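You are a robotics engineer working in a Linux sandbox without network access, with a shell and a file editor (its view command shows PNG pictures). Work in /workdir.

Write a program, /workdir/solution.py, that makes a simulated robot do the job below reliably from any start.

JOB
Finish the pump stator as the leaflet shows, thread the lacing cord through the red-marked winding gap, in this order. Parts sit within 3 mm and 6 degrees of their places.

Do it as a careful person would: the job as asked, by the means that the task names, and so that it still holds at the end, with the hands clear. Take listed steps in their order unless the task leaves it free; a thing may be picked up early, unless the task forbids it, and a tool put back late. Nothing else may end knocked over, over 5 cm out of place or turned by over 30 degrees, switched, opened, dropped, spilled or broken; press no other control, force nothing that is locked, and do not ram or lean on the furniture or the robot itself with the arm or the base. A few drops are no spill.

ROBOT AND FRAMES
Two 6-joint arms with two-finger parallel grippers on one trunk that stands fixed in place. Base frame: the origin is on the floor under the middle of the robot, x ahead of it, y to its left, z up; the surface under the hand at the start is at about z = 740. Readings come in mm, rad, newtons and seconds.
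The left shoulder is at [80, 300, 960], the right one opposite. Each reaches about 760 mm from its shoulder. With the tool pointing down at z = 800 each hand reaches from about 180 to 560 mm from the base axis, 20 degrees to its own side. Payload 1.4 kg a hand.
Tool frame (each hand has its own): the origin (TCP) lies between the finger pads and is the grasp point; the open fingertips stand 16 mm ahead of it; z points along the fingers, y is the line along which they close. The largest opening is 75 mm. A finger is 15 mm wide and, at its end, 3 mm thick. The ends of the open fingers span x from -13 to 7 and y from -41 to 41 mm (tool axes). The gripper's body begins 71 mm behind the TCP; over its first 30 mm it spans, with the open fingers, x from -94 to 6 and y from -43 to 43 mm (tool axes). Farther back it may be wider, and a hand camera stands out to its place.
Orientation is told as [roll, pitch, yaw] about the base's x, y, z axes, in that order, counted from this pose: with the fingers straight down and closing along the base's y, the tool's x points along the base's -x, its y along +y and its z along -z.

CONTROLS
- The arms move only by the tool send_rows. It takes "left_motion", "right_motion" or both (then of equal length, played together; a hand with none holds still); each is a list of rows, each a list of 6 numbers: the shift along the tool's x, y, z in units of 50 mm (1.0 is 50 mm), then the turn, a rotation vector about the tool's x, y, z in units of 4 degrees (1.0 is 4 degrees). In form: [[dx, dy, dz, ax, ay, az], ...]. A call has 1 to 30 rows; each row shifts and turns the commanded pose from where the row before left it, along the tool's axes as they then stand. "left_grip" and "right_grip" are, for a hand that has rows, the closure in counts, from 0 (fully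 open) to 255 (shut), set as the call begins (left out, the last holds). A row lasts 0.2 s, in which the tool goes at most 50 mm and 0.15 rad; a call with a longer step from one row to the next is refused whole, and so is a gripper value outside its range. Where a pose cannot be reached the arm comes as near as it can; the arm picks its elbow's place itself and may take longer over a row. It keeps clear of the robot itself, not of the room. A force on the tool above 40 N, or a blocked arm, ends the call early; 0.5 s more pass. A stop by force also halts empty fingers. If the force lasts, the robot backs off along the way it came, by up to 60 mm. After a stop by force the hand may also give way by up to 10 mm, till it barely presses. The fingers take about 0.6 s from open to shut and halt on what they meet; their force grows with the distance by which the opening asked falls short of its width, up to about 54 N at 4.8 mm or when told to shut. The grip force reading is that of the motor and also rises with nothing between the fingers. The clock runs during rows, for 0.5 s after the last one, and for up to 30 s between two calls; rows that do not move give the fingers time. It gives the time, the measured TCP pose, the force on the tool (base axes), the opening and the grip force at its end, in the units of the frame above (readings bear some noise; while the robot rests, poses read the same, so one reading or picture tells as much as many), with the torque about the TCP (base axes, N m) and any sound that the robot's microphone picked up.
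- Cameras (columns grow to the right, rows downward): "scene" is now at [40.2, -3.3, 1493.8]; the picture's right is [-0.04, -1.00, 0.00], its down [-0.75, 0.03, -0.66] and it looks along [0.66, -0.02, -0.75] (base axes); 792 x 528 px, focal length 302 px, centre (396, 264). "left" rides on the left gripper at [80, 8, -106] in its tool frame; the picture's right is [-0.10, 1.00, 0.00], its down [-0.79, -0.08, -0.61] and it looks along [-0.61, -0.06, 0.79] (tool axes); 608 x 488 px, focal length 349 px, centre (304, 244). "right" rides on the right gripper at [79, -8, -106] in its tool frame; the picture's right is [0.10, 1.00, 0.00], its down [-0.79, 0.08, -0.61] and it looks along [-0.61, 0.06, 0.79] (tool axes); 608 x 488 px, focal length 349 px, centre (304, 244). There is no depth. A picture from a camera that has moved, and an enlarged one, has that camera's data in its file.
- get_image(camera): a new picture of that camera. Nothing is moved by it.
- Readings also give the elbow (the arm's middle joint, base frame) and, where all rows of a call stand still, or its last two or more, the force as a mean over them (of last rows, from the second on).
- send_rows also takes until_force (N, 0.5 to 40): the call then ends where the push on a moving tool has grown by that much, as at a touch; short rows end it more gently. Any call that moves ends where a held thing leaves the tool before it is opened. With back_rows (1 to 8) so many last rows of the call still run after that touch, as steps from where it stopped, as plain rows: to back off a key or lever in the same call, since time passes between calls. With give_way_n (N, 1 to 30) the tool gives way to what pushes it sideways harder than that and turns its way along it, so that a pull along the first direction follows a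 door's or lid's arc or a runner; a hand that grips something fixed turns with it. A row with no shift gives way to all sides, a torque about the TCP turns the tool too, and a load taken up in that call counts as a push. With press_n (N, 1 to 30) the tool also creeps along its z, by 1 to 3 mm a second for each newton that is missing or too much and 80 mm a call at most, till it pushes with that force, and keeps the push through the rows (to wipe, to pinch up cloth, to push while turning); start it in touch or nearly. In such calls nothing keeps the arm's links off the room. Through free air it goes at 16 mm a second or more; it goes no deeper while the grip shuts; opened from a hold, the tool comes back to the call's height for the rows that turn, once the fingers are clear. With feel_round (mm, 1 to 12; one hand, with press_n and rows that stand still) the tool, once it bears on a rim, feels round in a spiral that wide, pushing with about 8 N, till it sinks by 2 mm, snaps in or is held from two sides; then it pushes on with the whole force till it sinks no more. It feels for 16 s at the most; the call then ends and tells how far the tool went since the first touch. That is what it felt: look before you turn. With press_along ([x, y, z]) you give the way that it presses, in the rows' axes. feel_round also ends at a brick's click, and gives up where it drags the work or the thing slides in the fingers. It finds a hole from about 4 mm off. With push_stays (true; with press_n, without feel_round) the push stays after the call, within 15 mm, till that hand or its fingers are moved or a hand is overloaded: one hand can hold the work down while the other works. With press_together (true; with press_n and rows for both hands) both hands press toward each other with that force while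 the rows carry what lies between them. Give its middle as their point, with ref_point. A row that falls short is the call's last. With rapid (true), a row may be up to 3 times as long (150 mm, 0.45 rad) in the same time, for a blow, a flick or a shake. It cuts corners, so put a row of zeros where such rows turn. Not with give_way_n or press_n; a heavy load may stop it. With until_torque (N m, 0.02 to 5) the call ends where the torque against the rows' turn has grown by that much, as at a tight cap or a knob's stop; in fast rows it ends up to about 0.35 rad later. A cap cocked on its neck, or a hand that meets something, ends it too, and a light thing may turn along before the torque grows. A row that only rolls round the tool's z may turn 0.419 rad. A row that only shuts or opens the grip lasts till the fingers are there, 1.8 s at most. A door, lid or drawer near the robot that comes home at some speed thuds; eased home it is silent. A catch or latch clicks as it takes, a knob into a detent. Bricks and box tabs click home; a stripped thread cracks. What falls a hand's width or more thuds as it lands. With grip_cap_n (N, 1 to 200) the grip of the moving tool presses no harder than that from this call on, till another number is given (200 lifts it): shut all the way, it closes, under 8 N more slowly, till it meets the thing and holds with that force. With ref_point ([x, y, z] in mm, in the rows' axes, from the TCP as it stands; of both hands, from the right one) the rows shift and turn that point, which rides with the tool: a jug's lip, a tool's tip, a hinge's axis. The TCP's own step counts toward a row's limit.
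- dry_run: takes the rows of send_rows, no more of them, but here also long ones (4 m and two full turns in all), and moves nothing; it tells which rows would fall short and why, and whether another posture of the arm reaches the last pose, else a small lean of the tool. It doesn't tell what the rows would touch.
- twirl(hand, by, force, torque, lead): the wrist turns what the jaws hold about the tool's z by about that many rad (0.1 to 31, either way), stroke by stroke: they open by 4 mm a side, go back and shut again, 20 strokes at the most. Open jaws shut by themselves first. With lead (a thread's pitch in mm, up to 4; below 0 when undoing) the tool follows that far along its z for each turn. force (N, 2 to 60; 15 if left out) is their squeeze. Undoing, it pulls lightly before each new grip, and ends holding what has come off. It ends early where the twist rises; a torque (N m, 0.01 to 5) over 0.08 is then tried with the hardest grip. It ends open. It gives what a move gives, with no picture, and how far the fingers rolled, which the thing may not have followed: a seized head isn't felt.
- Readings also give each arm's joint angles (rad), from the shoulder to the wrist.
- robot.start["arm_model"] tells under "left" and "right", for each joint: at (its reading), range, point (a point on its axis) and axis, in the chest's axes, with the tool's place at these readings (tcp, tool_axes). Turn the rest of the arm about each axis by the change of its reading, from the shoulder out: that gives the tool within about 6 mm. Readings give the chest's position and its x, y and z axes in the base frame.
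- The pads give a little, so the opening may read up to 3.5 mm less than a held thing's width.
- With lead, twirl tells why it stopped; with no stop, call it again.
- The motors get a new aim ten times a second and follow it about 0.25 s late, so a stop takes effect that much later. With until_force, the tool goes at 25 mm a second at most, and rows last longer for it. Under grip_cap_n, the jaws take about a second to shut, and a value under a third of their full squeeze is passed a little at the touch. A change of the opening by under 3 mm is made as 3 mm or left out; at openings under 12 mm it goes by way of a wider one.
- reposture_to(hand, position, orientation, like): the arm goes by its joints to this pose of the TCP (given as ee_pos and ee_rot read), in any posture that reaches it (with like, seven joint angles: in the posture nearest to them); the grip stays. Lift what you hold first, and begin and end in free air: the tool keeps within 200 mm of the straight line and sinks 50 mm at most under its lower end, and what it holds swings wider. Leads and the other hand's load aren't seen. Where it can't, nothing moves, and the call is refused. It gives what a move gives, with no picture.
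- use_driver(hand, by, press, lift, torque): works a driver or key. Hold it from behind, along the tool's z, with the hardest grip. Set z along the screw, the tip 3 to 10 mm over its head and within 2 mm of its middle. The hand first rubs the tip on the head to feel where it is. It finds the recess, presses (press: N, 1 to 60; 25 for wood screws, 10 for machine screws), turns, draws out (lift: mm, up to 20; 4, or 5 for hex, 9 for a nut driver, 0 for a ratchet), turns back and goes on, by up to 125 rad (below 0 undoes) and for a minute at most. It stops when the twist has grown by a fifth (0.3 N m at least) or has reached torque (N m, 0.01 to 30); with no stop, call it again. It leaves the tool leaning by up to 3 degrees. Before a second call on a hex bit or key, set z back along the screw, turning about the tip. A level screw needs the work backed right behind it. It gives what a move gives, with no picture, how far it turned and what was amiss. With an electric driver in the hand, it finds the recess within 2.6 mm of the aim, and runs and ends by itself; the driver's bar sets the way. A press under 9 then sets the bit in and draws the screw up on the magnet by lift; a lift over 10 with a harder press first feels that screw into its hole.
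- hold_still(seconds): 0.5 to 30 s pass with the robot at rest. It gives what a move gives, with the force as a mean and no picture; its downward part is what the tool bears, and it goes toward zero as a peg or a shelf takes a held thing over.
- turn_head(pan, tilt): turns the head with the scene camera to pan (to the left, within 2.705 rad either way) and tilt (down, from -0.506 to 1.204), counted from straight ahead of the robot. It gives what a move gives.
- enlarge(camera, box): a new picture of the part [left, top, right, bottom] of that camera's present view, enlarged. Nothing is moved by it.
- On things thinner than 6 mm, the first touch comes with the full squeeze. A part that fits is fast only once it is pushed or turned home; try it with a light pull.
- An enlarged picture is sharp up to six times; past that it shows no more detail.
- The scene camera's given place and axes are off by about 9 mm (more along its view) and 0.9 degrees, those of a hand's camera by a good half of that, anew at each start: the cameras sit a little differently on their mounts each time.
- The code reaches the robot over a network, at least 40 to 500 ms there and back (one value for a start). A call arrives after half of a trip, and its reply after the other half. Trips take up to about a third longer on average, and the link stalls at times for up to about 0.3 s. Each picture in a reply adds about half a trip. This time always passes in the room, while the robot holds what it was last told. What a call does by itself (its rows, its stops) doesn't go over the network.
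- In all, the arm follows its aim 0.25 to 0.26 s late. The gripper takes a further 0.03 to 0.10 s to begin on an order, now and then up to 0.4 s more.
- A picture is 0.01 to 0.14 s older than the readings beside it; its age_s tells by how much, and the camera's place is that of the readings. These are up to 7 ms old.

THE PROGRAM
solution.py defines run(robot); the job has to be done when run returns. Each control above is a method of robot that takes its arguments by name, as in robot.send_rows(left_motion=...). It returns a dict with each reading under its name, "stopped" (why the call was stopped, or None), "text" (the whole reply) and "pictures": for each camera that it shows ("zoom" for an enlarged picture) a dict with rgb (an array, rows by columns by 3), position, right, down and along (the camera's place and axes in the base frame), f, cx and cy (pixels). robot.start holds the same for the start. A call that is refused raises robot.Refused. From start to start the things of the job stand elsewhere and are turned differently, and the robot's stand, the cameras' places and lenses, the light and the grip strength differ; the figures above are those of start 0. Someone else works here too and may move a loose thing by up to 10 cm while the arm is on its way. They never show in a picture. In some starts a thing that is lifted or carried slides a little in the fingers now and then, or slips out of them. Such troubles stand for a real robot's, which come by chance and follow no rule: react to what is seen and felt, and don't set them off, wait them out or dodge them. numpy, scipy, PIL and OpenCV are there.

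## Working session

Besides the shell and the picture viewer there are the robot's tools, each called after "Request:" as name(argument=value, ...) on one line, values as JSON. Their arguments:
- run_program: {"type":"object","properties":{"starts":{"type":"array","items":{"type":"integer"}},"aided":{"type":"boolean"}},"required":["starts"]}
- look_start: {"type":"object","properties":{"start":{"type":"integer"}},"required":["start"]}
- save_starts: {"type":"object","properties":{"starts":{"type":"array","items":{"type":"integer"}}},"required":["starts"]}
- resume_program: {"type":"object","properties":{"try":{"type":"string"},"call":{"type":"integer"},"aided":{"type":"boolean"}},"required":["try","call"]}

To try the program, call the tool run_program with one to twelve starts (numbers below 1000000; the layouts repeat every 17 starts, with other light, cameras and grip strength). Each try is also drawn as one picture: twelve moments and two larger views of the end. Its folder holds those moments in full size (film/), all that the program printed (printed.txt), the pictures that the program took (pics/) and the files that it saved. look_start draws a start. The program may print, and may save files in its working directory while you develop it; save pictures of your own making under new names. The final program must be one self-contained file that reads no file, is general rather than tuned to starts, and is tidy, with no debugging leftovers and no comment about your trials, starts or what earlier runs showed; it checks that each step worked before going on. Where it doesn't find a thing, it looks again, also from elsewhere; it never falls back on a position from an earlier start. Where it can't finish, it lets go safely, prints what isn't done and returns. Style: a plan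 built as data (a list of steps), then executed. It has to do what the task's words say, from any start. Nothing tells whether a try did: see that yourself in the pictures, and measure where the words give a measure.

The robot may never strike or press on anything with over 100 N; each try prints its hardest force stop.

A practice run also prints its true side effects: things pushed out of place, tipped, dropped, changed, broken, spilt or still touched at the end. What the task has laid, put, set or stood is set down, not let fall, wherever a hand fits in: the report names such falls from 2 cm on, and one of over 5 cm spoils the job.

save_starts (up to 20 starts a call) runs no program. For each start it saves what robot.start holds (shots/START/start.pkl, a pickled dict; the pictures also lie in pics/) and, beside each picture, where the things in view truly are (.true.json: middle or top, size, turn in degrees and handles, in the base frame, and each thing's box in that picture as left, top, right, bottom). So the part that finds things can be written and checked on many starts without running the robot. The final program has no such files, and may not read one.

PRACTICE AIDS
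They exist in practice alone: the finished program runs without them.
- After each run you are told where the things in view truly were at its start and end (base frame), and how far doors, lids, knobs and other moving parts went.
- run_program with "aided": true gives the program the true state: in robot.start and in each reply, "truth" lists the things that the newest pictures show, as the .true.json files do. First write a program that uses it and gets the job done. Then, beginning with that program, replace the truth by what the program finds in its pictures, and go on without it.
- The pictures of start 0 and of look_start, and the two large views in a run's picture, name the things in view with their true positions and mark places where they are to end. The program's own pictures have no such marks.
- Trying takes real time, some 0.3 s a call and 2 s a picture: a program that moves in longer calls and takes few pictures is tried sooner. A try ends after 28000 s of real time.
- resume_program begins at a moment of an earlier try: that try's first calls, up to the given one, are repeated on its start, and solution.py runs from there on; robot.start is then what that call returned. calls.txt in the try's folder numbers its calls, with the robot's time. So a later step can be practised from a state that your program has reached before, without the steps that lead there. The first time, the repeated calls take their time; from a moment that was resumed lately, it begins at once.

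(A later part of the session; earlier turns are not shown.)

```bash
cd /workdir/runs; du -sh .; for d in 032_*; do echo == $d $(tail -1 $d/log.txt | cut -c1-22); grep -E "TROUBLE|SLID|GAVE|STOPPED|stator wide|ENTRY False|RELEASE False|TEXT" $d/log.txt | cut -c1-170 | head -14; done
```

```text
5.9G	.
== 032_start161 1980 c725 t1286 TRUTH
  307 c112 t223   stator wide 0.40 20 -> 0.43 20 [-1.73  3.51  2.98  0.03 -0.02  0.17] 
 1151 c459 t812   stator wide 0.00 0 -> 1.00 4 [ 2.56  2.27  6.92  0.12 -0.05 -0.03] 
 1263 c506 t887   stator wide 0.00 0 -> 0.78 7 [ 5.    0.09  7.85  0.17 -0.   -0.13] 
== 032_start162 2507 c909 t1726 TRUTH
  232 c61 t155 ENTRY False -3.07 [1.67 2.26 0.  ] 
  730 c296 t550   stator wide 0.37 106 -> 0.48 142 [ 0.49 -0.46 -0.37  0.26  0.45  0.42] 
  752 c303 t560   stator wide 0.41 113 -> 0.45 122 [ 0.09  0.63 -0.25  0.18  0.36  0.58] 
  765 c308 t568   stator wide 0.40 45 -> 0.52 56 [-1.97  2.09  0.17  0.23 -0.15  1.1 ] 
  774 c311 t574   stator wide 0.41 140 -> 0.43 149 [ 0.7  -0.23 -0.38 -0.2   0.25  0.28] 
 1122 c432 t801 SLID 
 1251 c474 t881 STOPPED stopped in row 1 (right hand): the force on the tool passed its limit at 40 N (the readings are from after the stop); the commanded pose is now th
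 1398 c530 t978 TROUBLE the red sleeve is not where it should be Traceback (most recent call last):
 1734 c638 t1221 ENTRY False -1.46 [0.94 0.19 0.  ] 
== 032_start163 2134 c727 t1485 TRUTH
 1096 c412 t827 SLID 
== 032_start164 2174 c732 t1513 TRUTH
  535 c201 t424   stator wide 0.20 2 -> 0.20 2 [-0.39 -1.57 -0.    0.01 -0.    0.03] 
  636 c248 t507   stator wide 0.30 3 -> 0.50 4 [-2.18 -1.11 -0.    0.03 -0.02  0.05] 
  703 c278 t568   stator wide 0.41 24 -> 0.33 26 [-1.66  1.96 -1.34  0.15 -0.18  0.6 ] 
  714 c283 t576   stator wide 0.12 2 -> 0.71 12 [-2.93 -0.64 -0.   -0.01  0.    0.03] 
  754 c296 t606 SLID 
 1354 c480 t992   stator wide 0.00 0 -> 0.20 1 [ 1.63  1.36  3.98  0.06 -0.03 -0.02] 
== 032_start165 2149 c730 t1339 TRUTH
  435 c144 t318   stator wide 0.38 48 -> 0.46 58 [-0.58 -1.72  0.   -0.1  -0.    0.54] 
  576 c213 t428   stator wide 0.31 17 -> 0.58 29 [-3.01 -0.15 -0.   -0.01 -0.03  0.91] 
  643 c247 t483   stator wide 0.36 16 -> 0.56 24 [-2.36  1.48 -0.    0.   -0.02  0.24] 
  707 c280 t536   stator wide 0.29 17 -> 0.49 29 [-1.11  1.61 -0.   -0.04  0.03  0.27] 
 1072 c399 t752 SLID 
 1252 c453 t849   stator wide 0.00 0 -> 1.00 5 [ 1.56  1.33  4.95  0.1  -0.04 -0.03] 
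 1374 c502 t928   stator wide 0.00 0 -> 0.80 8 [ 1.46  3.26  8.46  0.16 -0.   -0.02] 
== 032_start166 2631 c876 t1854 TRUTH
  564 c205 t446   stator wide 0.13 5 -> 0.13 5 [-2.12  0.82 -0.   -0.01 -0.02 -0.07] 
  701 c268 t574   stator wide 0.39 136 -> 0.49 168 [ 0.37 -1.97 -0.99  0.17  0.02  0.56] 
  731 c283 t599   stator wide 0.30 14 -> 0.33 15 [-0.16  0.95  0.    0.12 -0.19  0.76] 
  742 c286 t606   stator wide 0.42 131 -> 0.45 126 [ 1.46 -1.63 -1.38 -0.04  0.03  0.45] 
 1426 c490 t1038   stator wide 0.00 0 -> 1.00 4 [ 1.84  1.57  4.74  0.08 -0.03 -0.03] 
 1697 c577 t1204 ENTRY False -0.38 [ 1.81 -0.57  0.  ] 
 1777 c602 t1247 ENTRY False -0.75 [-0.32  0.    0.  ] 
 2001 c686 t1404 ENTRY False -1.43 [0.63 0.57 0.  ] 
== 032_start167 2475 c903 t1637 TRUTH
  386 c122 t281   stator wide 0.30 14 -> 0.49 18 [-2.28  0.11 -0.   -0.06 -0.07  0.02] 
  397 c129 t290   stator wide 0.00 0 -> 0.14 1 [-11.91  14.72   0.86  -0.05  -0.02  -0.23] 
  402 c132 t293   stator wide 0.00 0 -> 0.00 0 [0. 0. 0. 0. 0. 0.] 
  478 c172 t355   stator wide 0.37 13 -> 0.39 13 [-1.81 -0.99 -0.    0.01 -0.01 -0.15] 
  565 c214 t421   stator wide 0.30 6 -> 0.25 5 [-0.48 -0.63 -0.    0.01 -0.   -0.01] 
  647 c255 t485   stator wide 0.27 4 -> 0.20 2 [-2.25 -0.36 -0.   -0.   -0.02  0.05] 
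  832 c336 t616 ENTRY False -7.05 [ 3.04 -0.65  0.  ] 
 1301 c485 t902 SLID 
 1566 c566 t1057   stator wide 0.25 1 -> 0.28 5 [ 0.41  3.69  7.75  0.13 -0.1   0.04] 
 1767 c643 t1172 ENTRY False -0.79 [0.77 0.41 0.  ] 
== 032_start168 1972 c728 t1249 TRUTH
  578 c246 t429   stator wide 0.42 18 -> 0.50 34 [-1.55  4.   -1.84 -0.02  0.02 -0.01] 
 1225 c484 t838   stator wide 0.00 0 -> 0.43 6 [ 5.32  0.27  8.92  0.21  0.02 -0.16] 
 1279 c511 t867 ENTRY False -0.16 [1.17 1.15 0.  ] 
== 032_start169 3750 c1442 t2842 TRUT
  597 c260 t446   stator wide 0.42 35 -> 0.50 36 [-1.64  3.48  0.77 -0.   -0.07 -0.21] 
 1014 c412 t686 ENTRY False -0.40 [1.45 1.92 0.  ] 
 1078 c435 t717 ENTRY False -0.72 [2.51 1.97 0.  ] 
 1454 c556 t938   stator wide 0.00 0 -> 0.00 0 [0. 0. 0. 0. 0. 0.] 
 2335 c844 t1541 TROUBLE no grip takes it there Traceback (most recent call last):
 2723 c1039 t1945 TROUBLE no grip takes it there Traceback (most recent call last):
 3097 c1232 t2348 TROUBLE no grip takes it there Traceback (most recent call last):
== 032_start170 2384 c892 t1503 TRUTH
  433 c147 t300 ENTRY False -2.82 [1.48 0.37 0.  ] 
  762 c322 t554   stator wide 0.30 42 -> 0.48 48 [-1.47  1.28  0.58  0.11 -0.08  0.5 ] 
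 1479 c561 t970   stator wide 0.00 0 -> 0.00 0 [-0. -0.  0.  0.  0.  0.] 
 1518 c581 t992 ENTRY False -1.13 [1.35 0.25 0.  ] 
 1691 c638 t1089   stator wide 0.00 0 -> 0.00 0 [0. 0. 0. 0. 0. 0.] 
 1737 c659 t1113 ENTRY False -1.20 [1.03 0.3  0.  ] 
== 032_start171 2478 c857 t1698 TRUTH
 1579 c562 t1091 ENTRY False 0.87 [1.2  0.46 0.  ] 
== 032_start172 1889 c700 t1214 TRUTH
  598 c256 t449   stator wide 0.32 30 -> 0.41 29 [-0.45  2.7  -0.15 -0.01 -0.17 -0.05] 
```

```bash
cd /workdir/runs; awk '{c=substr($2,2)+0} c>=455&&c<=485' 032_start162/log.txt | grep -v "  lead\|CHECK" | cut -c1-200 | head -50; echo; awk '{c=substr($2,2)+0} c>=505&&c<=560' 032_start162/log.txt | grep -v "  lead\|CHECK\|settle" | cut -c1-200 | head -70
```

```text
 1201 c457 t844 stator right 0.60 98 [ 0.2   0.31 -0.62 -0.06 -0.01  0.01] [ov229]
 1203 c458 t844 stator left 0.60 226 [ 0.06 -0.1  -0.05  0.01 -0.    0.  ] [ov230]
 1203 c458 t844 held phase separator 0.92 47 [ 0.    0.01 -0.    0.02  0.03  0.06] [ov231]
 1204 c458 t844 watched 0.91 49 [ 0.16  0.02 -0.82 -0.03  0.36  0.07] [ov232]
 1204 c458 t844 ENTRY True -8.42 [-0.   -0.61  0.  ] 
 1211 c461 t850 stator right 0.58 88 [ 0.24  0.27 -0.12 -0.04 -0.04  0.01] [ov233]
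 1213 c462 t850 stator left 0.60 233 [ 0.06 -0.11 -0.06  0.    0.01 -0.01] [ov234]
 1213 c462 t850 held phase separator 0.94 31 [ 0.    0.01  0.    0.01 -0.01 -0.01] [ov235]
 1213 c462 t850 watched 0.92 45 [ 0.38  0.11 -1.    0.07 -0.16  0.  ] [ov236]
 1213 c462 t850 RELEASE True ((-0.03163968215183388), ([-0.03, -0.6 ,  0.  ])) 
 1220 c465 t856 stator left 0.62 229 [-0.11  0.25  0.09 -0.    0.   -0.01] [ov237]
 1221 c466 t856 stator right 0.71 153 [ 0.65 -0.58  0.48  0.02 -0.01  0.02] [ov238]
 1225 c466 t856 SEATED 0.89 145 [-0.3   0.42 -0.83 -0.34  2.26 -0.03] 
 1225 c466 t856 examine left [ov239]
 1225 c466 t856 examine right [ov240]
 1225 c466 t856 TRUTH pse a22.7 r59.6 z33 t0 y-70 | pse a-22.7 r59.6 z33 t0 y-113 | pse a-66.9 r58.7 z33 t0 y-157 
 1225 c466 t856 ===== 14 red sleeve on its lead cpu 163 MB 160 
 1232 c466 t856 chain 2.59 [('right', 16)] 3.00 
 1232 c466 t856 vantage right 1.00 1 [-60.38 155.37  63.02] 
 1232 c466 t856 route [0, 49, 1] 3.86 13.57 25 
 1241 c468 t869 look right red sleeve 0.99 79 [-0.88 -4.04 -3.95 -0.13  0.6  -0.05] [0.95 2.36 0.69] [ov241]
 1242 c468 t869 route [0, 1] 0.97 6.35 25 
 1245 c470 t876   settle [ 1.58  1.79 -0.47] [-1.4   0.45  1.73] 
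 1247 c471 t876 look right red sleeve 0.89 68 [-0.71  1.89 -0.12  0.63  0.12  0.01] [1.32 0.81 0.23] [ov242]
 1248 c472 t878   settle [-0.58  1.27 -1.65] [-1.41  0.56  1.18] 
 1250 c473 t880   settle [-0.58  0.35 -1.03] [-0.05 -0.03  1.49] 
 1251 c474 t881 STOPPED stopped in row 1 (right hand): the force on the tool passed its limit at 40 N (the readings are from after the stop); the commanded pose is now the measured one 
 1251 c474 t881 closed 6.80 [-1.22 -0.    0.17 -0.06 -0.08  0.07] [-2.09  0.88  3.05] 
 1254 c476 t883   wide 0.10 8 [ 1.78 -0.13 -0.93 -0.13 -1.63  0.04] 
 1254 c476 t883 held red sleeve 0.11 9 [ 0.69 -0.11 -0.82 -0.1  -0.64  0.03] [ov243]
 1256 c476 t883 chain 0.16 [('right', 40)] 3.00 
 1257 c476 t883 route [0, 1] 2.29 14 25 
 1261 c477 t889 route [0, 1] 3.19 14 25 
 1271 c478 t894 vantage left 0.46 29 [-251.39  171.65   93.03] 
 1272 c478 t894 route [0, 1] 1.28 14 25 
 1277 c480 t900 stator left 0.75 288 [-1.08 -1.1  -1.97 -0.24  0.   -0.04] [ov244]
 1279 c481 t900 stator right 1.00 4 [ 0.55  0.46  1.48  0.07 -0.05 -0.01] [ov245]
 1281 c482 t900 stator left 0.74 277 [-0.08  0.08  0.12 -0.01  0.01 -0.01] [ov246]
 1281 c482 t900   wide 0.00 0 [ 0.  0.  0. -0.  0.  0.] 
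 1281 c482 t900 held red sleeve 0.00 0 [ 0.  0.  0. -0.  0.  0.] [ov247]
 1282 c482 t900   wide 0.00 0.03 -> 0.27 0.25 [10.36  9.32 -8.3   5.21 -6.65  0.01] 
 1282 c482 t900 watched 0.00 0 [ 0.52  0.57  0.03  0.07 -0.1   0.01] [ov248]

 1319 c508 t938 stator right 0.52 83 [ 0.55 -0.19  0.36  0.04  0.07  0.  ] [ov261]
 1320 c509 t938 stator left 0.78 172 [ 0.09 -0.04 -0.02 -0.01 -0.01  0.01] [ov262]
 1321 c509 t938   wide 0.03 2 [-0.05 -0.    0.49 -0.    0.18 -0.  ] 
 1321 c509 t938 held red sleeve 0.17 14 [-0.06 -1.68 -0.24 -1.55 -0.01  0.37] [ov263]
 1322 c509 t938 watched 0.43 31 [-2.69 -2.   -1.64 -0.78  1.36  0.11] [ov264]
 1322 c509 t938 RELEASE True ((2.654146927261401), ([-0.5 ,  0.43,  0.  ])) 
 1326 c512 t945 stator left 0.80 190 [-0.09  0.07  0.1  -0.01  0.   -0.  ] [ov265]
 1328 c513 t945 stator right 0.78 91 [-0.2  -0.98 -0.04  0.04 -0.01 -0.08] [ov266]
 1329 c513 t945 SEATED 0.14 27 [-0.3  -0.91  6.35  2.13 -1.16 -0.01] 
 1329 c513 t945 examine left [ov267]
 1329 c513 t945 examine right [ov268]
 1329 c513 t945 TRUTH  
 1332 c513 t945 vantage left 0.00 1 [  8.39 186.41 167.95] 
 1332 c513 t945 route [0, 1] 2.46 14 25 
 1342 c515 t953 stator left 0.69 392 [-0.42 -0.94  0.83 -0.04  0.24 -0.08] [ov269]
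 1345 c516 t953 stator left 0.68 388 [-0.05 -0.17 -0.11 -0.01  0.01  0.03] [ov270]
 1346 c517 t953 stator right 0.78 91 [-0.45 -0.38 -0.01  0.07  0.03 -0.05] [ov271]
 1347 c517 t953 SEATED 0.21 48 [ 0.4   0.34 -0.13  0.8  -0.02  0.01] 
 1347 c517 t953 examine left [ov272]
 1347 c517 t953 examine right [ov273]
 1347 c517 t953 TRUTH  
 1347 c517 t953 vantage right 0.00 41 [-101.75 -123.2    75.58] 
 1347 c517 t953 route [0, 1] 0.59 12.74 25 
 1353 c519 t961 stator right 0.88 143 [-0.1   0.06  0.29 -0.03 -0.12  0.05] [ov274]
 1357 c520 t961 stator left 0.68 404 [ 0.    0.01  0.04  0.04 -0.02 -0.03] [ov275]
 1359 c521 t961 stator right 0.84 136 [ 0.11  0.23 -0.05 -0.01 -0.02  0.02] [ov276]
 1361 c521 t961 SEATED 0.20 52 [ 0.26  0.24 -0.41  0.53  0.4  -0.  ] 
 1361 c521 t961 examine left [ov277]
 1361 c521 t961 examine right [ov278]
 1361 c521 t961 TRUTH  
 1367 c521 t961 vantage left 0.00 6 [-155.86  162.16  110.33] 
 1367 c521 t961 route [0, 1] 1.70 14 24.46 
 1377 c523 t970 stator left 0.65 330 [ 0.46  0.83 -0.13 -0.28 -0.31 -0.01] [ov279]
 1380 c524 t970 stator left 0.68 296 [-0.04  0.01  0.12  0.04  0.05  0.08] [ov280]
 1382 c525 t970 stator right 0.87 141 [ 0.05  0.06 -0.04 -0.   -0.02  0.02] [ov281]
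 1384 c525 t970 SEATED 0.11 28 [ 0.42 -0.5   0.08  1.01  0.22 -0.  ] 
 1384 c525 t970 examine left [ov282]
 1384 c525 t970 examine right [ov283]
 1384 c525 t970 TRUTH  
 1386 c525 t970 vantage right 0.00 41 [ -68.58 -197.04   97.79] 
 1386 c525 t970 route [0, 1] 1.66 14 21.18 
 1392 c527 t978 stator right 0.67 347 [ 1.79 -0.72  1.35 -0.02  0.02 -0.19] [ov284]
 1394 c528 t978 stator left 0.62 269 [-0.05  0.05  0.04  0.    0.03 -0.02] [ov285]
 1395 c529 t978 stator right 0.61 180 [ 0.08  0.16  0.01 -0.03 -0.04 -0.01] [ov286]
 1396 c529 t978 SEATED 0.10 25 [ 0.6  -0.09 -0.11 -0.11  0.02 -0.02] 
 1396 c529 t978 examine left [ov287]
 1396 c529 t978 examine right [ov288]
 1396 c529 t978 TRUTH  
 1398 c530 t978 TROUBLE the red sleeve is not where it should be Traceback (most recent call last):
 1400 c531 t978 stator left 0.60 289 [-0.17  0.21  0.12 -0.04  0.05  0.05] [ov290]
 1402 c532 t978 stator right 0.69 233 [ 0.02  0.11 -0.07 -0.03  0.01  0.01] [ov291]
 1402 c532 t978 SEATED 0.11 27 [ 0.51 -0.14 -0.02  0.36  0.13 -0.01] 
 1402 c532 t978 examine left [ov292]
 1402 c532 t978 examine right [ov293]
 1402 c532 t978 TRUTH  
 1403 c532 t978 vantage right 0.00 41 [ -32.23 -174.7    83.89] 
 1403 c532 t978 route [0, 1] 0.65 14 25 
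 1411 c534 t987 stator right 0.72 428 [ 0.68  0.4   0.18  0.35  0.06 -0.01] [ov294]
 1414 c535 t987 stator left 0.60 289 [-0.13  0.13  0.08 -0.02  0.01  0.01] [ov295]
 1415 c536 t987 stator right 0.74 292 [-0.01  0.23  0.24 -0.07  0.03  0.03] [ov296]
 1416 c536 t987 SEATED 0.11 29 [ 0.43 -0.04 -0.4   0.1  -0.14  0.  ] 
 1416 c536 t987 examine left [ov297]
 1416 c536 t987 examine right [ov298]
 1416 c536 t987 TRUTH  
 1418 c536 t987 vantage left 0.00 41 [-168.    113.04  100.66] 
 1418 c536 t987 route [0, 1] 0.66 14 24.15 
 1424 c538 t996 stator left 0.72 263 [ 0.94 -1.99 -1.23 -0.22 -0.26  0.35] [ov299]
 1426 c539 t996 stator left 0.71 278 [ 0.39 -0.27 -0.25  0.02 -0.02  0.11] [ov300]
 1428 c540 t996 stator right 0.72 280 [ 0.02 -0.09  0.06 -0.06  0.02  0.02] [ov301]
 1429 c540 t996 SEATED 0.19 48 [-0.4   0.17 -1.12 -0.85  1.12 -0.  ] 
```

```bash
cd /workdir/runs; sed -n '/===== 17/,/===== 19/p' 032_start169/log.txt | grep -E "TRUTH|sweep [0-9]|TROUBLE|chain|swept" | cut -c1-190 | head -70
```

```text
 1780 c657 t1113 TRUTH lacing bodkin [ -52. -151.  -93.] t90 y-90 
 1870 c657 t1113 sweep 26 1.32 right [-0.    0.26 -0.97] [ 6.99  2.65 22.27] 
 1910 c672 t1175 swept from -0.89 [ov372]
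 1927 c697 t1199 swept to [ov373]
 1991 c704 t1231 TRUTH lacing bodkin [ -53. -151.  -93.] t90 y-90 
 2006 c704 t1231 sweep 26 1.33 right [-0.    0.26 -0.97] [ 6.98  2.66 22.27] 
 2037 c721 t1279 swept from -1.87 [ov381]
 2050 c742 t1299 swept to [ov382]
 2092 c749 t1333 TRUTH lacing bodkin [ -53. -151.  -93.] t90 y-90 
 2111 c749 t1333 sweep 26 1.31 right [-0.    0.26 -0.97] [ 6.98  2.67 22.27] 
 2143 c765 t1383 swept from -1.01 [ov390]
 2160 c786 t1403 swept to [ov391]
 2220 c793 t1437 TRUTH lacing bodkin [ -53. -151.  -93.] t90 y-90 
 2235 c793 t1437 sweep 26 1.32 right [-0.    0.26 -0.97] [ 6.99  2.64 22.27] 
 2272 c815 t1496 swept from -0.98 [ov400]
 2290 c836 t1516 swept to [ov401]
 2317 c843 t1541 TRUTH lacing bodkin [ -48. -151.  -94.] t180 y-90 
 2335 c844 t1541 TROUBLE no grip takes it there Traceback (most recent call last):
    chain = self.plan_for(seat)
 2357 c844 t1541 sweep 36 1.60 right [-0.    0.26 -0.97] [ 6.99  2.65 22.27] 
 2391 c863 t1604 swept from -0.57 [ov411]
 2411 c887 t1627 swept to [ov412]
 2439 c895 t1655 TRUTH lacing bodkin [ -48. -151.  -94.] t180 y-90 
 2451 c895 t1655 sweep 18 1.92 right [-0.    0.26 -0.97] [ 6.99  2.66 22.27] 
 2483 c912 t1704 swept from -0.29 [ov420]
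 2509 c934 t1725 swept to [ov421]
 2534 c941 t1750 TRUTH lacing bodkin [ -48. -151.  -94.] t180 y-90 
 2547 c941 t1750 sweep 36 1.65 right [-0.    0.26 -0.97] [ 6.99  2.66 22.27] 
 2577 c962 t1803 swept from -3.59 [ov429]
 2593 c982 t1822 swept to [ov430]
 2617 c989 t1846 TRUTH lacing bodkin [ -48. -151.  -94.] t180 y-90 
 2629 c989 t1846 sweep 36 1.65 right [-0.    0.26 -0.97] [ 6.99  2.66 22.27] 
 2663 c1011 t1900 swept from -2.83 [ov438]
 2680 c1031 t1919 swept to [ov439]
 2705 c1038 t1945 TRUTH lacing bodkin [ -48. -151.  -94.] t180 y-90 
 2723 c1039 t1945 TROUBLE no grip takes it there Traceback (most recent call last):
    chain = self.plan_for(seat)
 2736 c1039 t1945 sweep 36 1.60 right [ 0.    0.26 -0.97] [ 7.01  2.6  22.27] 
 2764 c1054 t2003 swept from -2.94 [ov448]
 2789 c1078 t2026 swept to [ov449]
 2814 c1085 t2051 TRUTH lacing bodkin [ -48. -151.  -94.] t180 y-90 
 2826 c1085 t2051 sweep 36 1.64 right [-0.    0.26 -0.97] [ 6.98  2.66 22.27] 
 2861 c1105 t2104 swept from -3.64 [ov458]
 2882 c1127 t2125 swept to [ov459]
 2907 c1134 t2151 TRUTH lacing bodkin [ -48. -151.  -94.] t180 y-90 
 2921 c1134 t2151 sweep 36 1.58 right [ 0.    0.26 -0.97] [ 7.01  2.59 22.27] 
 2953 c1151 t2202 swept from -3.77 [ov468]
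 2981 c1177 t2227 swept to [ov469]
 3005 c1184 t2252 TRUTH lacing bodkin [ -48. -151.  -94.] t180 y-90 
 3017 c1184 t2252 sweep 27 1.97 right [-0.    0.26 -0.97] [ 6.97  2.7  22.27] 
 3042 c1201 t2299 swept from -3.52 [ov477]
 3057 c1224 t2321 swept to [ov478]
 3081 c1231 t2348 TRUTH lacing bodkin [ -48. -151.  -94.] t180 y-90 
 3097 c1232 t2348 TROUBLE no grip takes it there Traceback (most recent call last):
    chain = self.plan_for(seat)
 3110 c1232 t2348 sweep 36 1.68 right [ 0.    0.26 -0.97] [ 7.01  2.61 22.27] 
 3138 c1250 t2409 swept from -3.05 [ov487]
 3168 c1273 t2431 swept to [ov488]
 3196 c1280 t2458 TRUTH lacing bodkin [ -47. -150.  -94.] t180 y-91 
 3209 c1280 t2458 chain 66.99 [('right', 194), ('left', 38)] 15.00 
 3287 c1310 t2542 TRUTH lacing bodkin [ -13. -155.  -94.] t180 y-90 
 3298 c1310 t2542 chain 14.96 [('right', 112)] 15.00 
 3326 c1320 t2575 chain 4.50 [('right', 204)] 15.00 
 3442 c1354 t2619 TRUTH lbo a-134.3 r61.5 z1 t180 y-134 
 3493 c1358 t2641 TRUTH lbo a-134.3 r61.5 z1 t180 y-134 
 3540 c1362 t2666 TRUTH lbo a-134.3 r61.5 z1 t180 y-134 
```

```bash
cd /workdir/runs; cat > /workdir/dev/mo.py <<'E'
import sys,cv2,numpy as np
run=sys.argv[1]; ims=[]
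for k in sys.argv[2:]:
    im=cv2.imread(f'/workdir/runs/{run}/ov/{int(k):03d}.jpg'); im=cv2.resize(im,(500,400)); cv2.putText(im,k,(5,22),0,.7,(255,255,255),2); ims.append(im)
while len(ims)%3 and len(ims)>3: ims.append(np.zeros_like(ims[0]))
n=min(3,len(ims))
cv2.imwrite('/tmp/mo.png',np.vstack([np.hstack(ims[i:i+n]) for i in range(0,len(ims),n)]))
E
/workdir/dev/py /workdir/dev/mo.py 032_start162 241 242 243 248 264 272; awk '{c=substr($2,2)+0} c>=482&&c<=509' 032_start162/log.txt | grep -E "watched|held|AT|ENTRY" | cut -c1-150;  awk '{c=substr($2,2)+0} c>=540&&c<=600' 032_start162/log.txt | grep -E "lying|study|TRUTH|chain|closed|look" | cut -c1-170 | head -20
```

```text
 1281 c482 t900 held red sleeve 0.00 0 [ 0.  0.  0. -0.  0.  0.] [ov247]
 1282 c482 t900 watched 0.00 0 [ 0.52  0.57  0.03  0.07 -0.1   0.01] [ov248]
 1294 c488 t910 held red sleeve 0.00 0 [-0.1   0.    0.17  0.    0.1  -0.  ] [ov251]
 1295 c488 t910 watched 0.13 8 [ 4.6   3.61  3.54  2.26 -3.55 -0.3 ] [ov252]
 1301 c493 t917 held red sleeve 0.00 0 [ 0.  0.  0.  0. -0. -0.] [ov255]
 1301 c493 t917 watched 0.05 3 [ 3.9   3.17  1.59  1.63 -2.19 -0.12] [ov256]
 1301 c493 t917 AT 3.87 [ 0.19 -0.66  0.  ] 
 1309 c499 t925 held red sleeve 0.04 3 [-0.16 -0.    0.3   0.    0.16  0.  ] [ov259]
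 1310 c499 t925 watched 0.16 11 [ 2.02  2.3  -1.56  1.2  -0.81 -0.04] [ov260]
 1310 c499 t925 ENTRY True -7.64 [-0.4  -0.37  0.  ] 
 1321 c509 t938 held red sleeve 0.17 14 [-0.06 -1.68 -0.24 -1.55 -0.01  0.37] [ov263]
 1322 c509 t938 watched 0.43 31 [-2.69 -2.   -1.64 -0.78  1.36  0.11] [ov264]
 1430 c540 t996 TRUTH  
 1441 c543 t1010 lying red sleeve [((0.13), (0.39), ([137.,  98., -89.]), ([-0.98, -0.21,  0.  ])), ((0.1), (0.34), ([137.,  96., -89.]), ([-0.95, -0.3 , -0.01])), ((0.08
 1450 c545 t1016 lying red sleeve [] [ov305]
 1456 c547 t1021 lying red sleeve [((0.13), (0.31), ([ 126., -157.,  -89.]), ([-0.19, -0.98,  0.  ])), ((0.12), (0.32), ([ 147., -129.,  -89.]), ([-0.87, -0.49, -0.01])),
 1458 c548 t1021 lying red sleeve [((0.1), (0.43), ([ -82., -142.,  -89.]), ([ 0., -1., -0.])), ((0.07), (0.3), ([-55., 134., -89.]), ([-0.81, -0.58, -0.  ]))] [ov307]
 1463 c549 t1021 lying red sleeve [((0.13), (0.39), ([170.,  92., -89.]), ([-0.98, -0.19, -0.01])), ((0.11), (0.35), ([143.,  89., -89.]), ([-0.89, -0.45,  0.  ])), ((0.1
 1465 c550 t1021 lying red sleeve [((0.08), (0.38), ([-66., 320., -89.]), ([ 0.01, -1.  , -0.  ])), ((0.08), (0.38), ([-66., 320., -89.]), ([ 0.01, -1.  , -0.  ]))] [ov30
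 1468 c551 t1021 lying red sleeve [((0.15), (0.32), ([ 140., -186.,  -89.]), ([ 0.87, -0.5 , -0.  ])), ((0.14), (0.36), ([ 163., -125.,  -89.]), ([ 0.99, -0.14, -0.01])),
 1470 c552 t1021 lying red sleeve [] [ov311]
 1479 c554 t1034 lying red sleeve [((0.25), (0.36), ([ 183., -151.,  -89.]), ([ 0.91, -0.4 , -0.  ])), ((0.22), (0.39), ([183., 146., -89.]), ([-0.9 , -0.44,  0.  ])), ((
 1494 c557 t1049 study [(0, 0.0, 0.0, ([ 183.1, -151.1,  -89.2]), ([ 1., -0., -0.]))] [ov314]
 1506 c560 t1063 study [(0, 0.0, 0.0, ([183. , 145.7, -88.9]), ([ 1., -0.,  0.]))] [ov316]
 1516 c563 t1077 study [(0, 0.0, 0.0, ([ 154. , -141.8,  -89.1]), ([ 1.,  0., -0.]))] [ov318]
 1522 c565 t1082 lying red sleeve [((0.08), (0.29), ([-71., 158., -89.]), ([ 0., -1.,  0.])), ((0.06), (0.3), ([-71., 175., -89.]), ([ 0., -1.,  0.])), ((0.04), (0.23), (
 1527 c567 t1086 lying red sleeve [] [ov320]
 1531 c569 t1089 lying red sleeve [((0.07), (0.3), ([-72., 142., -89.]), ([ 0., -1., -0.])), ((0.07), (0.32), ([-72., 139., -89.]), ([ 0., -1.,  0.])), ((0.06), (0.31), (
 1537 c571 t1092 lying red sleeve [((0.18), (0.38), ([ 102., -147.,  -89.]), ([-0.12, -0.99,  0.  ])), ((0.15), (0.37), ([ 102., -147.,  -89.]), ([-0.16, -0.99,  0.  ])),
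 1540 c573 t1096 lying red sleeve [((0.07), (0.28), ([-79.,  11., -88.]), ([ 0.86, -0.51,  0.02])), ((0.07), (0.26), ([-79.,   6., -89.]), ([ 0.99, -0.13, -0.01])), ((0.0
 1550 c576 t1107 lying red sleeve [((0.1), (0.39), ([ -82., -142.,  -89.]), ([-0., -1., -0.])), ((0.1), (0.37), ([ -68., -190.,  -89.]), ([ 0.04, -1.  ,  0.  ])), ((0.1),
 1553 c577 t1107 lying red sleeve [] [ov325]
```

View /tmp/mo.png

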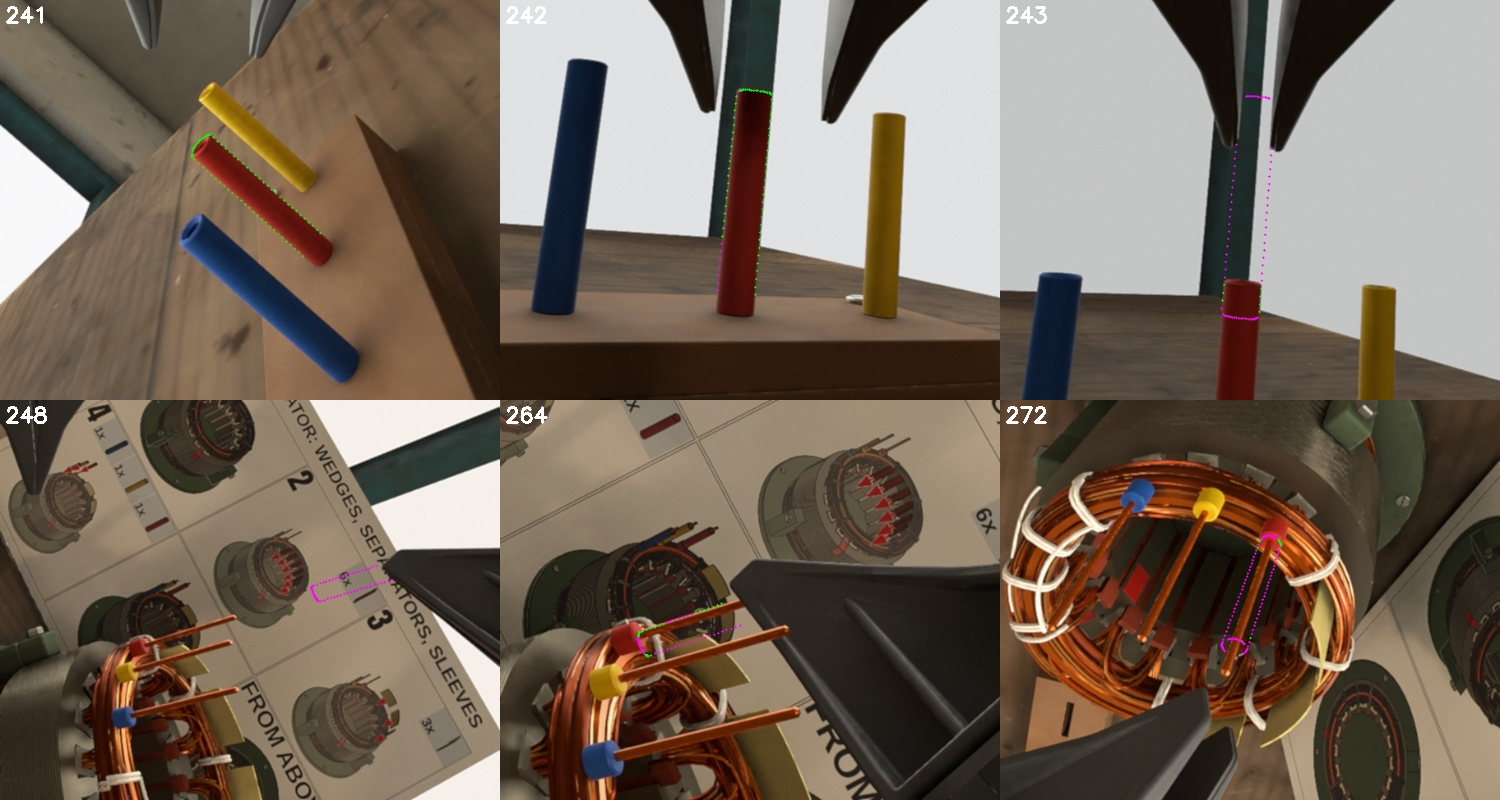

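```bash
cd /workdir/runs; /workdir/dev/py /workdir/dev/mo.py 032_start169 371 372 373 410 411 412 ; awk '{c=substr($2,2)+0} c>=658&&c<=698' 032_start169/log.txt | cut -c1-150 | head -60
```

```text
 1895 c659 t1153 route [0, 1] 3.99 14 25 
 1899 c661 t1158 look right lacing bodkin 0.85 129 [ 1.68  1.55 -3.61  1.35 -0.88  0.62] [0.65 0.79 2.36] [ov370]
 1899 c661 t1158 route [0, 1] 1.53 12.45 25 
 1903 c663 t1166   settle [-0.74 -0.55 -0.44] [-2.15 -1.47  0.63] 
 1904 c664 t1166 look right lacing bodkin 0.81 97 [-1.05  1.42  2.6   0.54  1.46 -0.27] [0.15 1.15 1.01] [ov371]
 1905 c665 t1168   settle [-0.95 -0.17 -0.19] [-2.85 -1.78  0.25] 
 1905 c665 t1168   lead 4.19 [-0.95 -0.17  0.  ] lag [-0.95 -0.17 -0.19] [-2.85 -1.78  0.25] 
 1906 c666 t1169   lead 2.69 [-0.85 -0.28  0.  ] lag [-1.41 -0.38 -1.19] [-0.18 -0.59  1.11] 
 1906 c667 t1170   lead -0.11 [-0.85 -0.18  0.  ] lag [-1.93 -0.45 -0.89] [-1.12 -0.6   0.51] 
 1906 c667 t1170   lead 13.89 [-0.85 -0.18  0.  ] lag [-1.93 -0.45 -0.89] [-1.12 -0.6   0.51] 
 1907 c668 t1172   lead 12.71 [-0.55 -0.38  0.  ] lag [-2.14 -0.76 -1.71] [1.44 0.58 0.83] 
 1908 c669 t1173   lead 9.72 [-0.66 -0.3   0.  ] lag [-2.59 -0.9  -0.72] [1.28 0.46 0.63] 
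 1908 c670 t1174   lead 9.51 [-0.76 -0.39  0.  ] lag [-3.08 -1.18 -2.51] [2.5  0.84 1.68] 
 1909 c671 t1175   lead 9.41 [-0.66 -0.39  0.  ] lag [-3.44 -1.41 -4.41] [2.19 0.8  3.1 ] 
 1910 c672 t1175 swept from -0.89 [ov372]
 1910 c673 t1176   sweep [ 0.66  0.49 -2.49] [-3.44 -1.51 -2.99] [2.5 1.2 1.8] 
 1911 c674 t1177   sweep [ 0.86  0.3  -2.58] [-2.44 -1.31 -2.81] [ 0.7 -0.5  2. ] 
 1912 c675 t1178   sweep [ 1.07  0.09 -2.58] [-1.44 -1.1  -2.89] [-1.6 -1.6  1.9] 
 1912 c676 t1179   sweep [ 1.37 -0.63 -2.52] [-0.55 -0.38 -2.95] [-1.9 -1.   0.8] 
 1913 c677 t1180   sweep [ 1.37 -0.62 -2.84] [ 0.65 -0.38 -2.57] [-7.5 -3.7  2.3] 
 1914 c678 t1181   sweep [ 1.87 -0.82 -2.58] [ 1.35 -0.17 -3.16] [-1.7 -0.9  0.6] 
 1915 c679 t1182   sweep [ 2.27 -1.03 -2.6 ] [ 2.15  0.04 -2.87] [-2.4 -1.2  1.9] 
 1915 c680 t1183   sweep [ 2.57 -0.93 -2.53] [ 3.06 -0.05 -2.96] [-1.9 -1.6  1.6] 
 1916 c681 t1184   sweep [ 2.76 -0.93 -2.67] [ 4.06 -0.04 -2.75] [-2.6 -0.9  1.1] 
 1916 c682 t1185   sweep [ 2.96 -0.93 -2.79] [ 5.06 -0.04 -2.77] [-2.9 -1.3  2.2] 
 1917 c683 t1186   sweep [ 3.46 -1.04 -2.75] [ 5.77  0.08 -2.94] [-2.8 -1.   1.2] 
 1918 c684 t1187   sweep [ 3.75 -0.85 -2.89] [ 6.67 -0.11 -2.76] [-2.9 -1.6  2.4] 
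 1919 c685 t1188   sweep [ 8.31  0.83 -1.95] [ 3.32 -1.78 -3.83] [-3.3 -1.7  0.4] 
 1920 c686 t1189   sweep [11.2   0.95 -1.39] [ 1.63 -1.9  -3.46] [-1.7 -0.1  0.9] 
 1920 c687 t1190   sweep [12.3   0.55 -2.19] [ 1.73 -1.49 -2.09] [-2.8 -1.2  0.4] 
 1921 c688 t1191   sweep [13.78  1.48 -3.47] [ 0.24 -2.42 -1.61] [ 1.8  1.7 -0.3] 
 1922 c689 t1192   sweep [13.98  1.48 -4.47] [ 0.04 -2.42 -1.89] [-1.3 -1.3  0.3] 
 1922 c690 t1193   sweep [13.98  1.58 -4.37] [ 0.05 -2.52 -2.99] [ 0.  -0.3  1.1] 
 1923 c691 t1194   sweep [15.08  1.28 -3.85] [ 0.15 -2.22 -3.42] [-2.2 -0.2  0.4] 
 1923 c692 t1195   sweep [16.27  1.29 -4.35] [ 0.15 -2.22 -2.4 ] [-1.6 -0.5  0.9] 
 1924 c693 t1196   sweep [16.17  1.49 -4.27] [ 0.25 -2.42 -2.98] [-2.3 -1.1  1.1] 
 1925 c694 t1197   sweep [17.17  1.2  -4.06] [ 0.45 -2.12 -3.1 ] [-2.7 -1.2  0. ] 
 1925 c695 t1198   sweep [18.57  1.01 -4.36] [ 0.26 -1.92 -2.59] [-2.3 -0.9  0.3] 
 1926 c696 t1199   sweep [20.25  1.21 -4.25] [-0.23 -2.13 -3.01] [-0.8 -0.7  0.2] 
 1927 c697 t1199 swept to [ov373]
 1929 c698 t1202 route [0, 1] 4.00 7.07 25 
```

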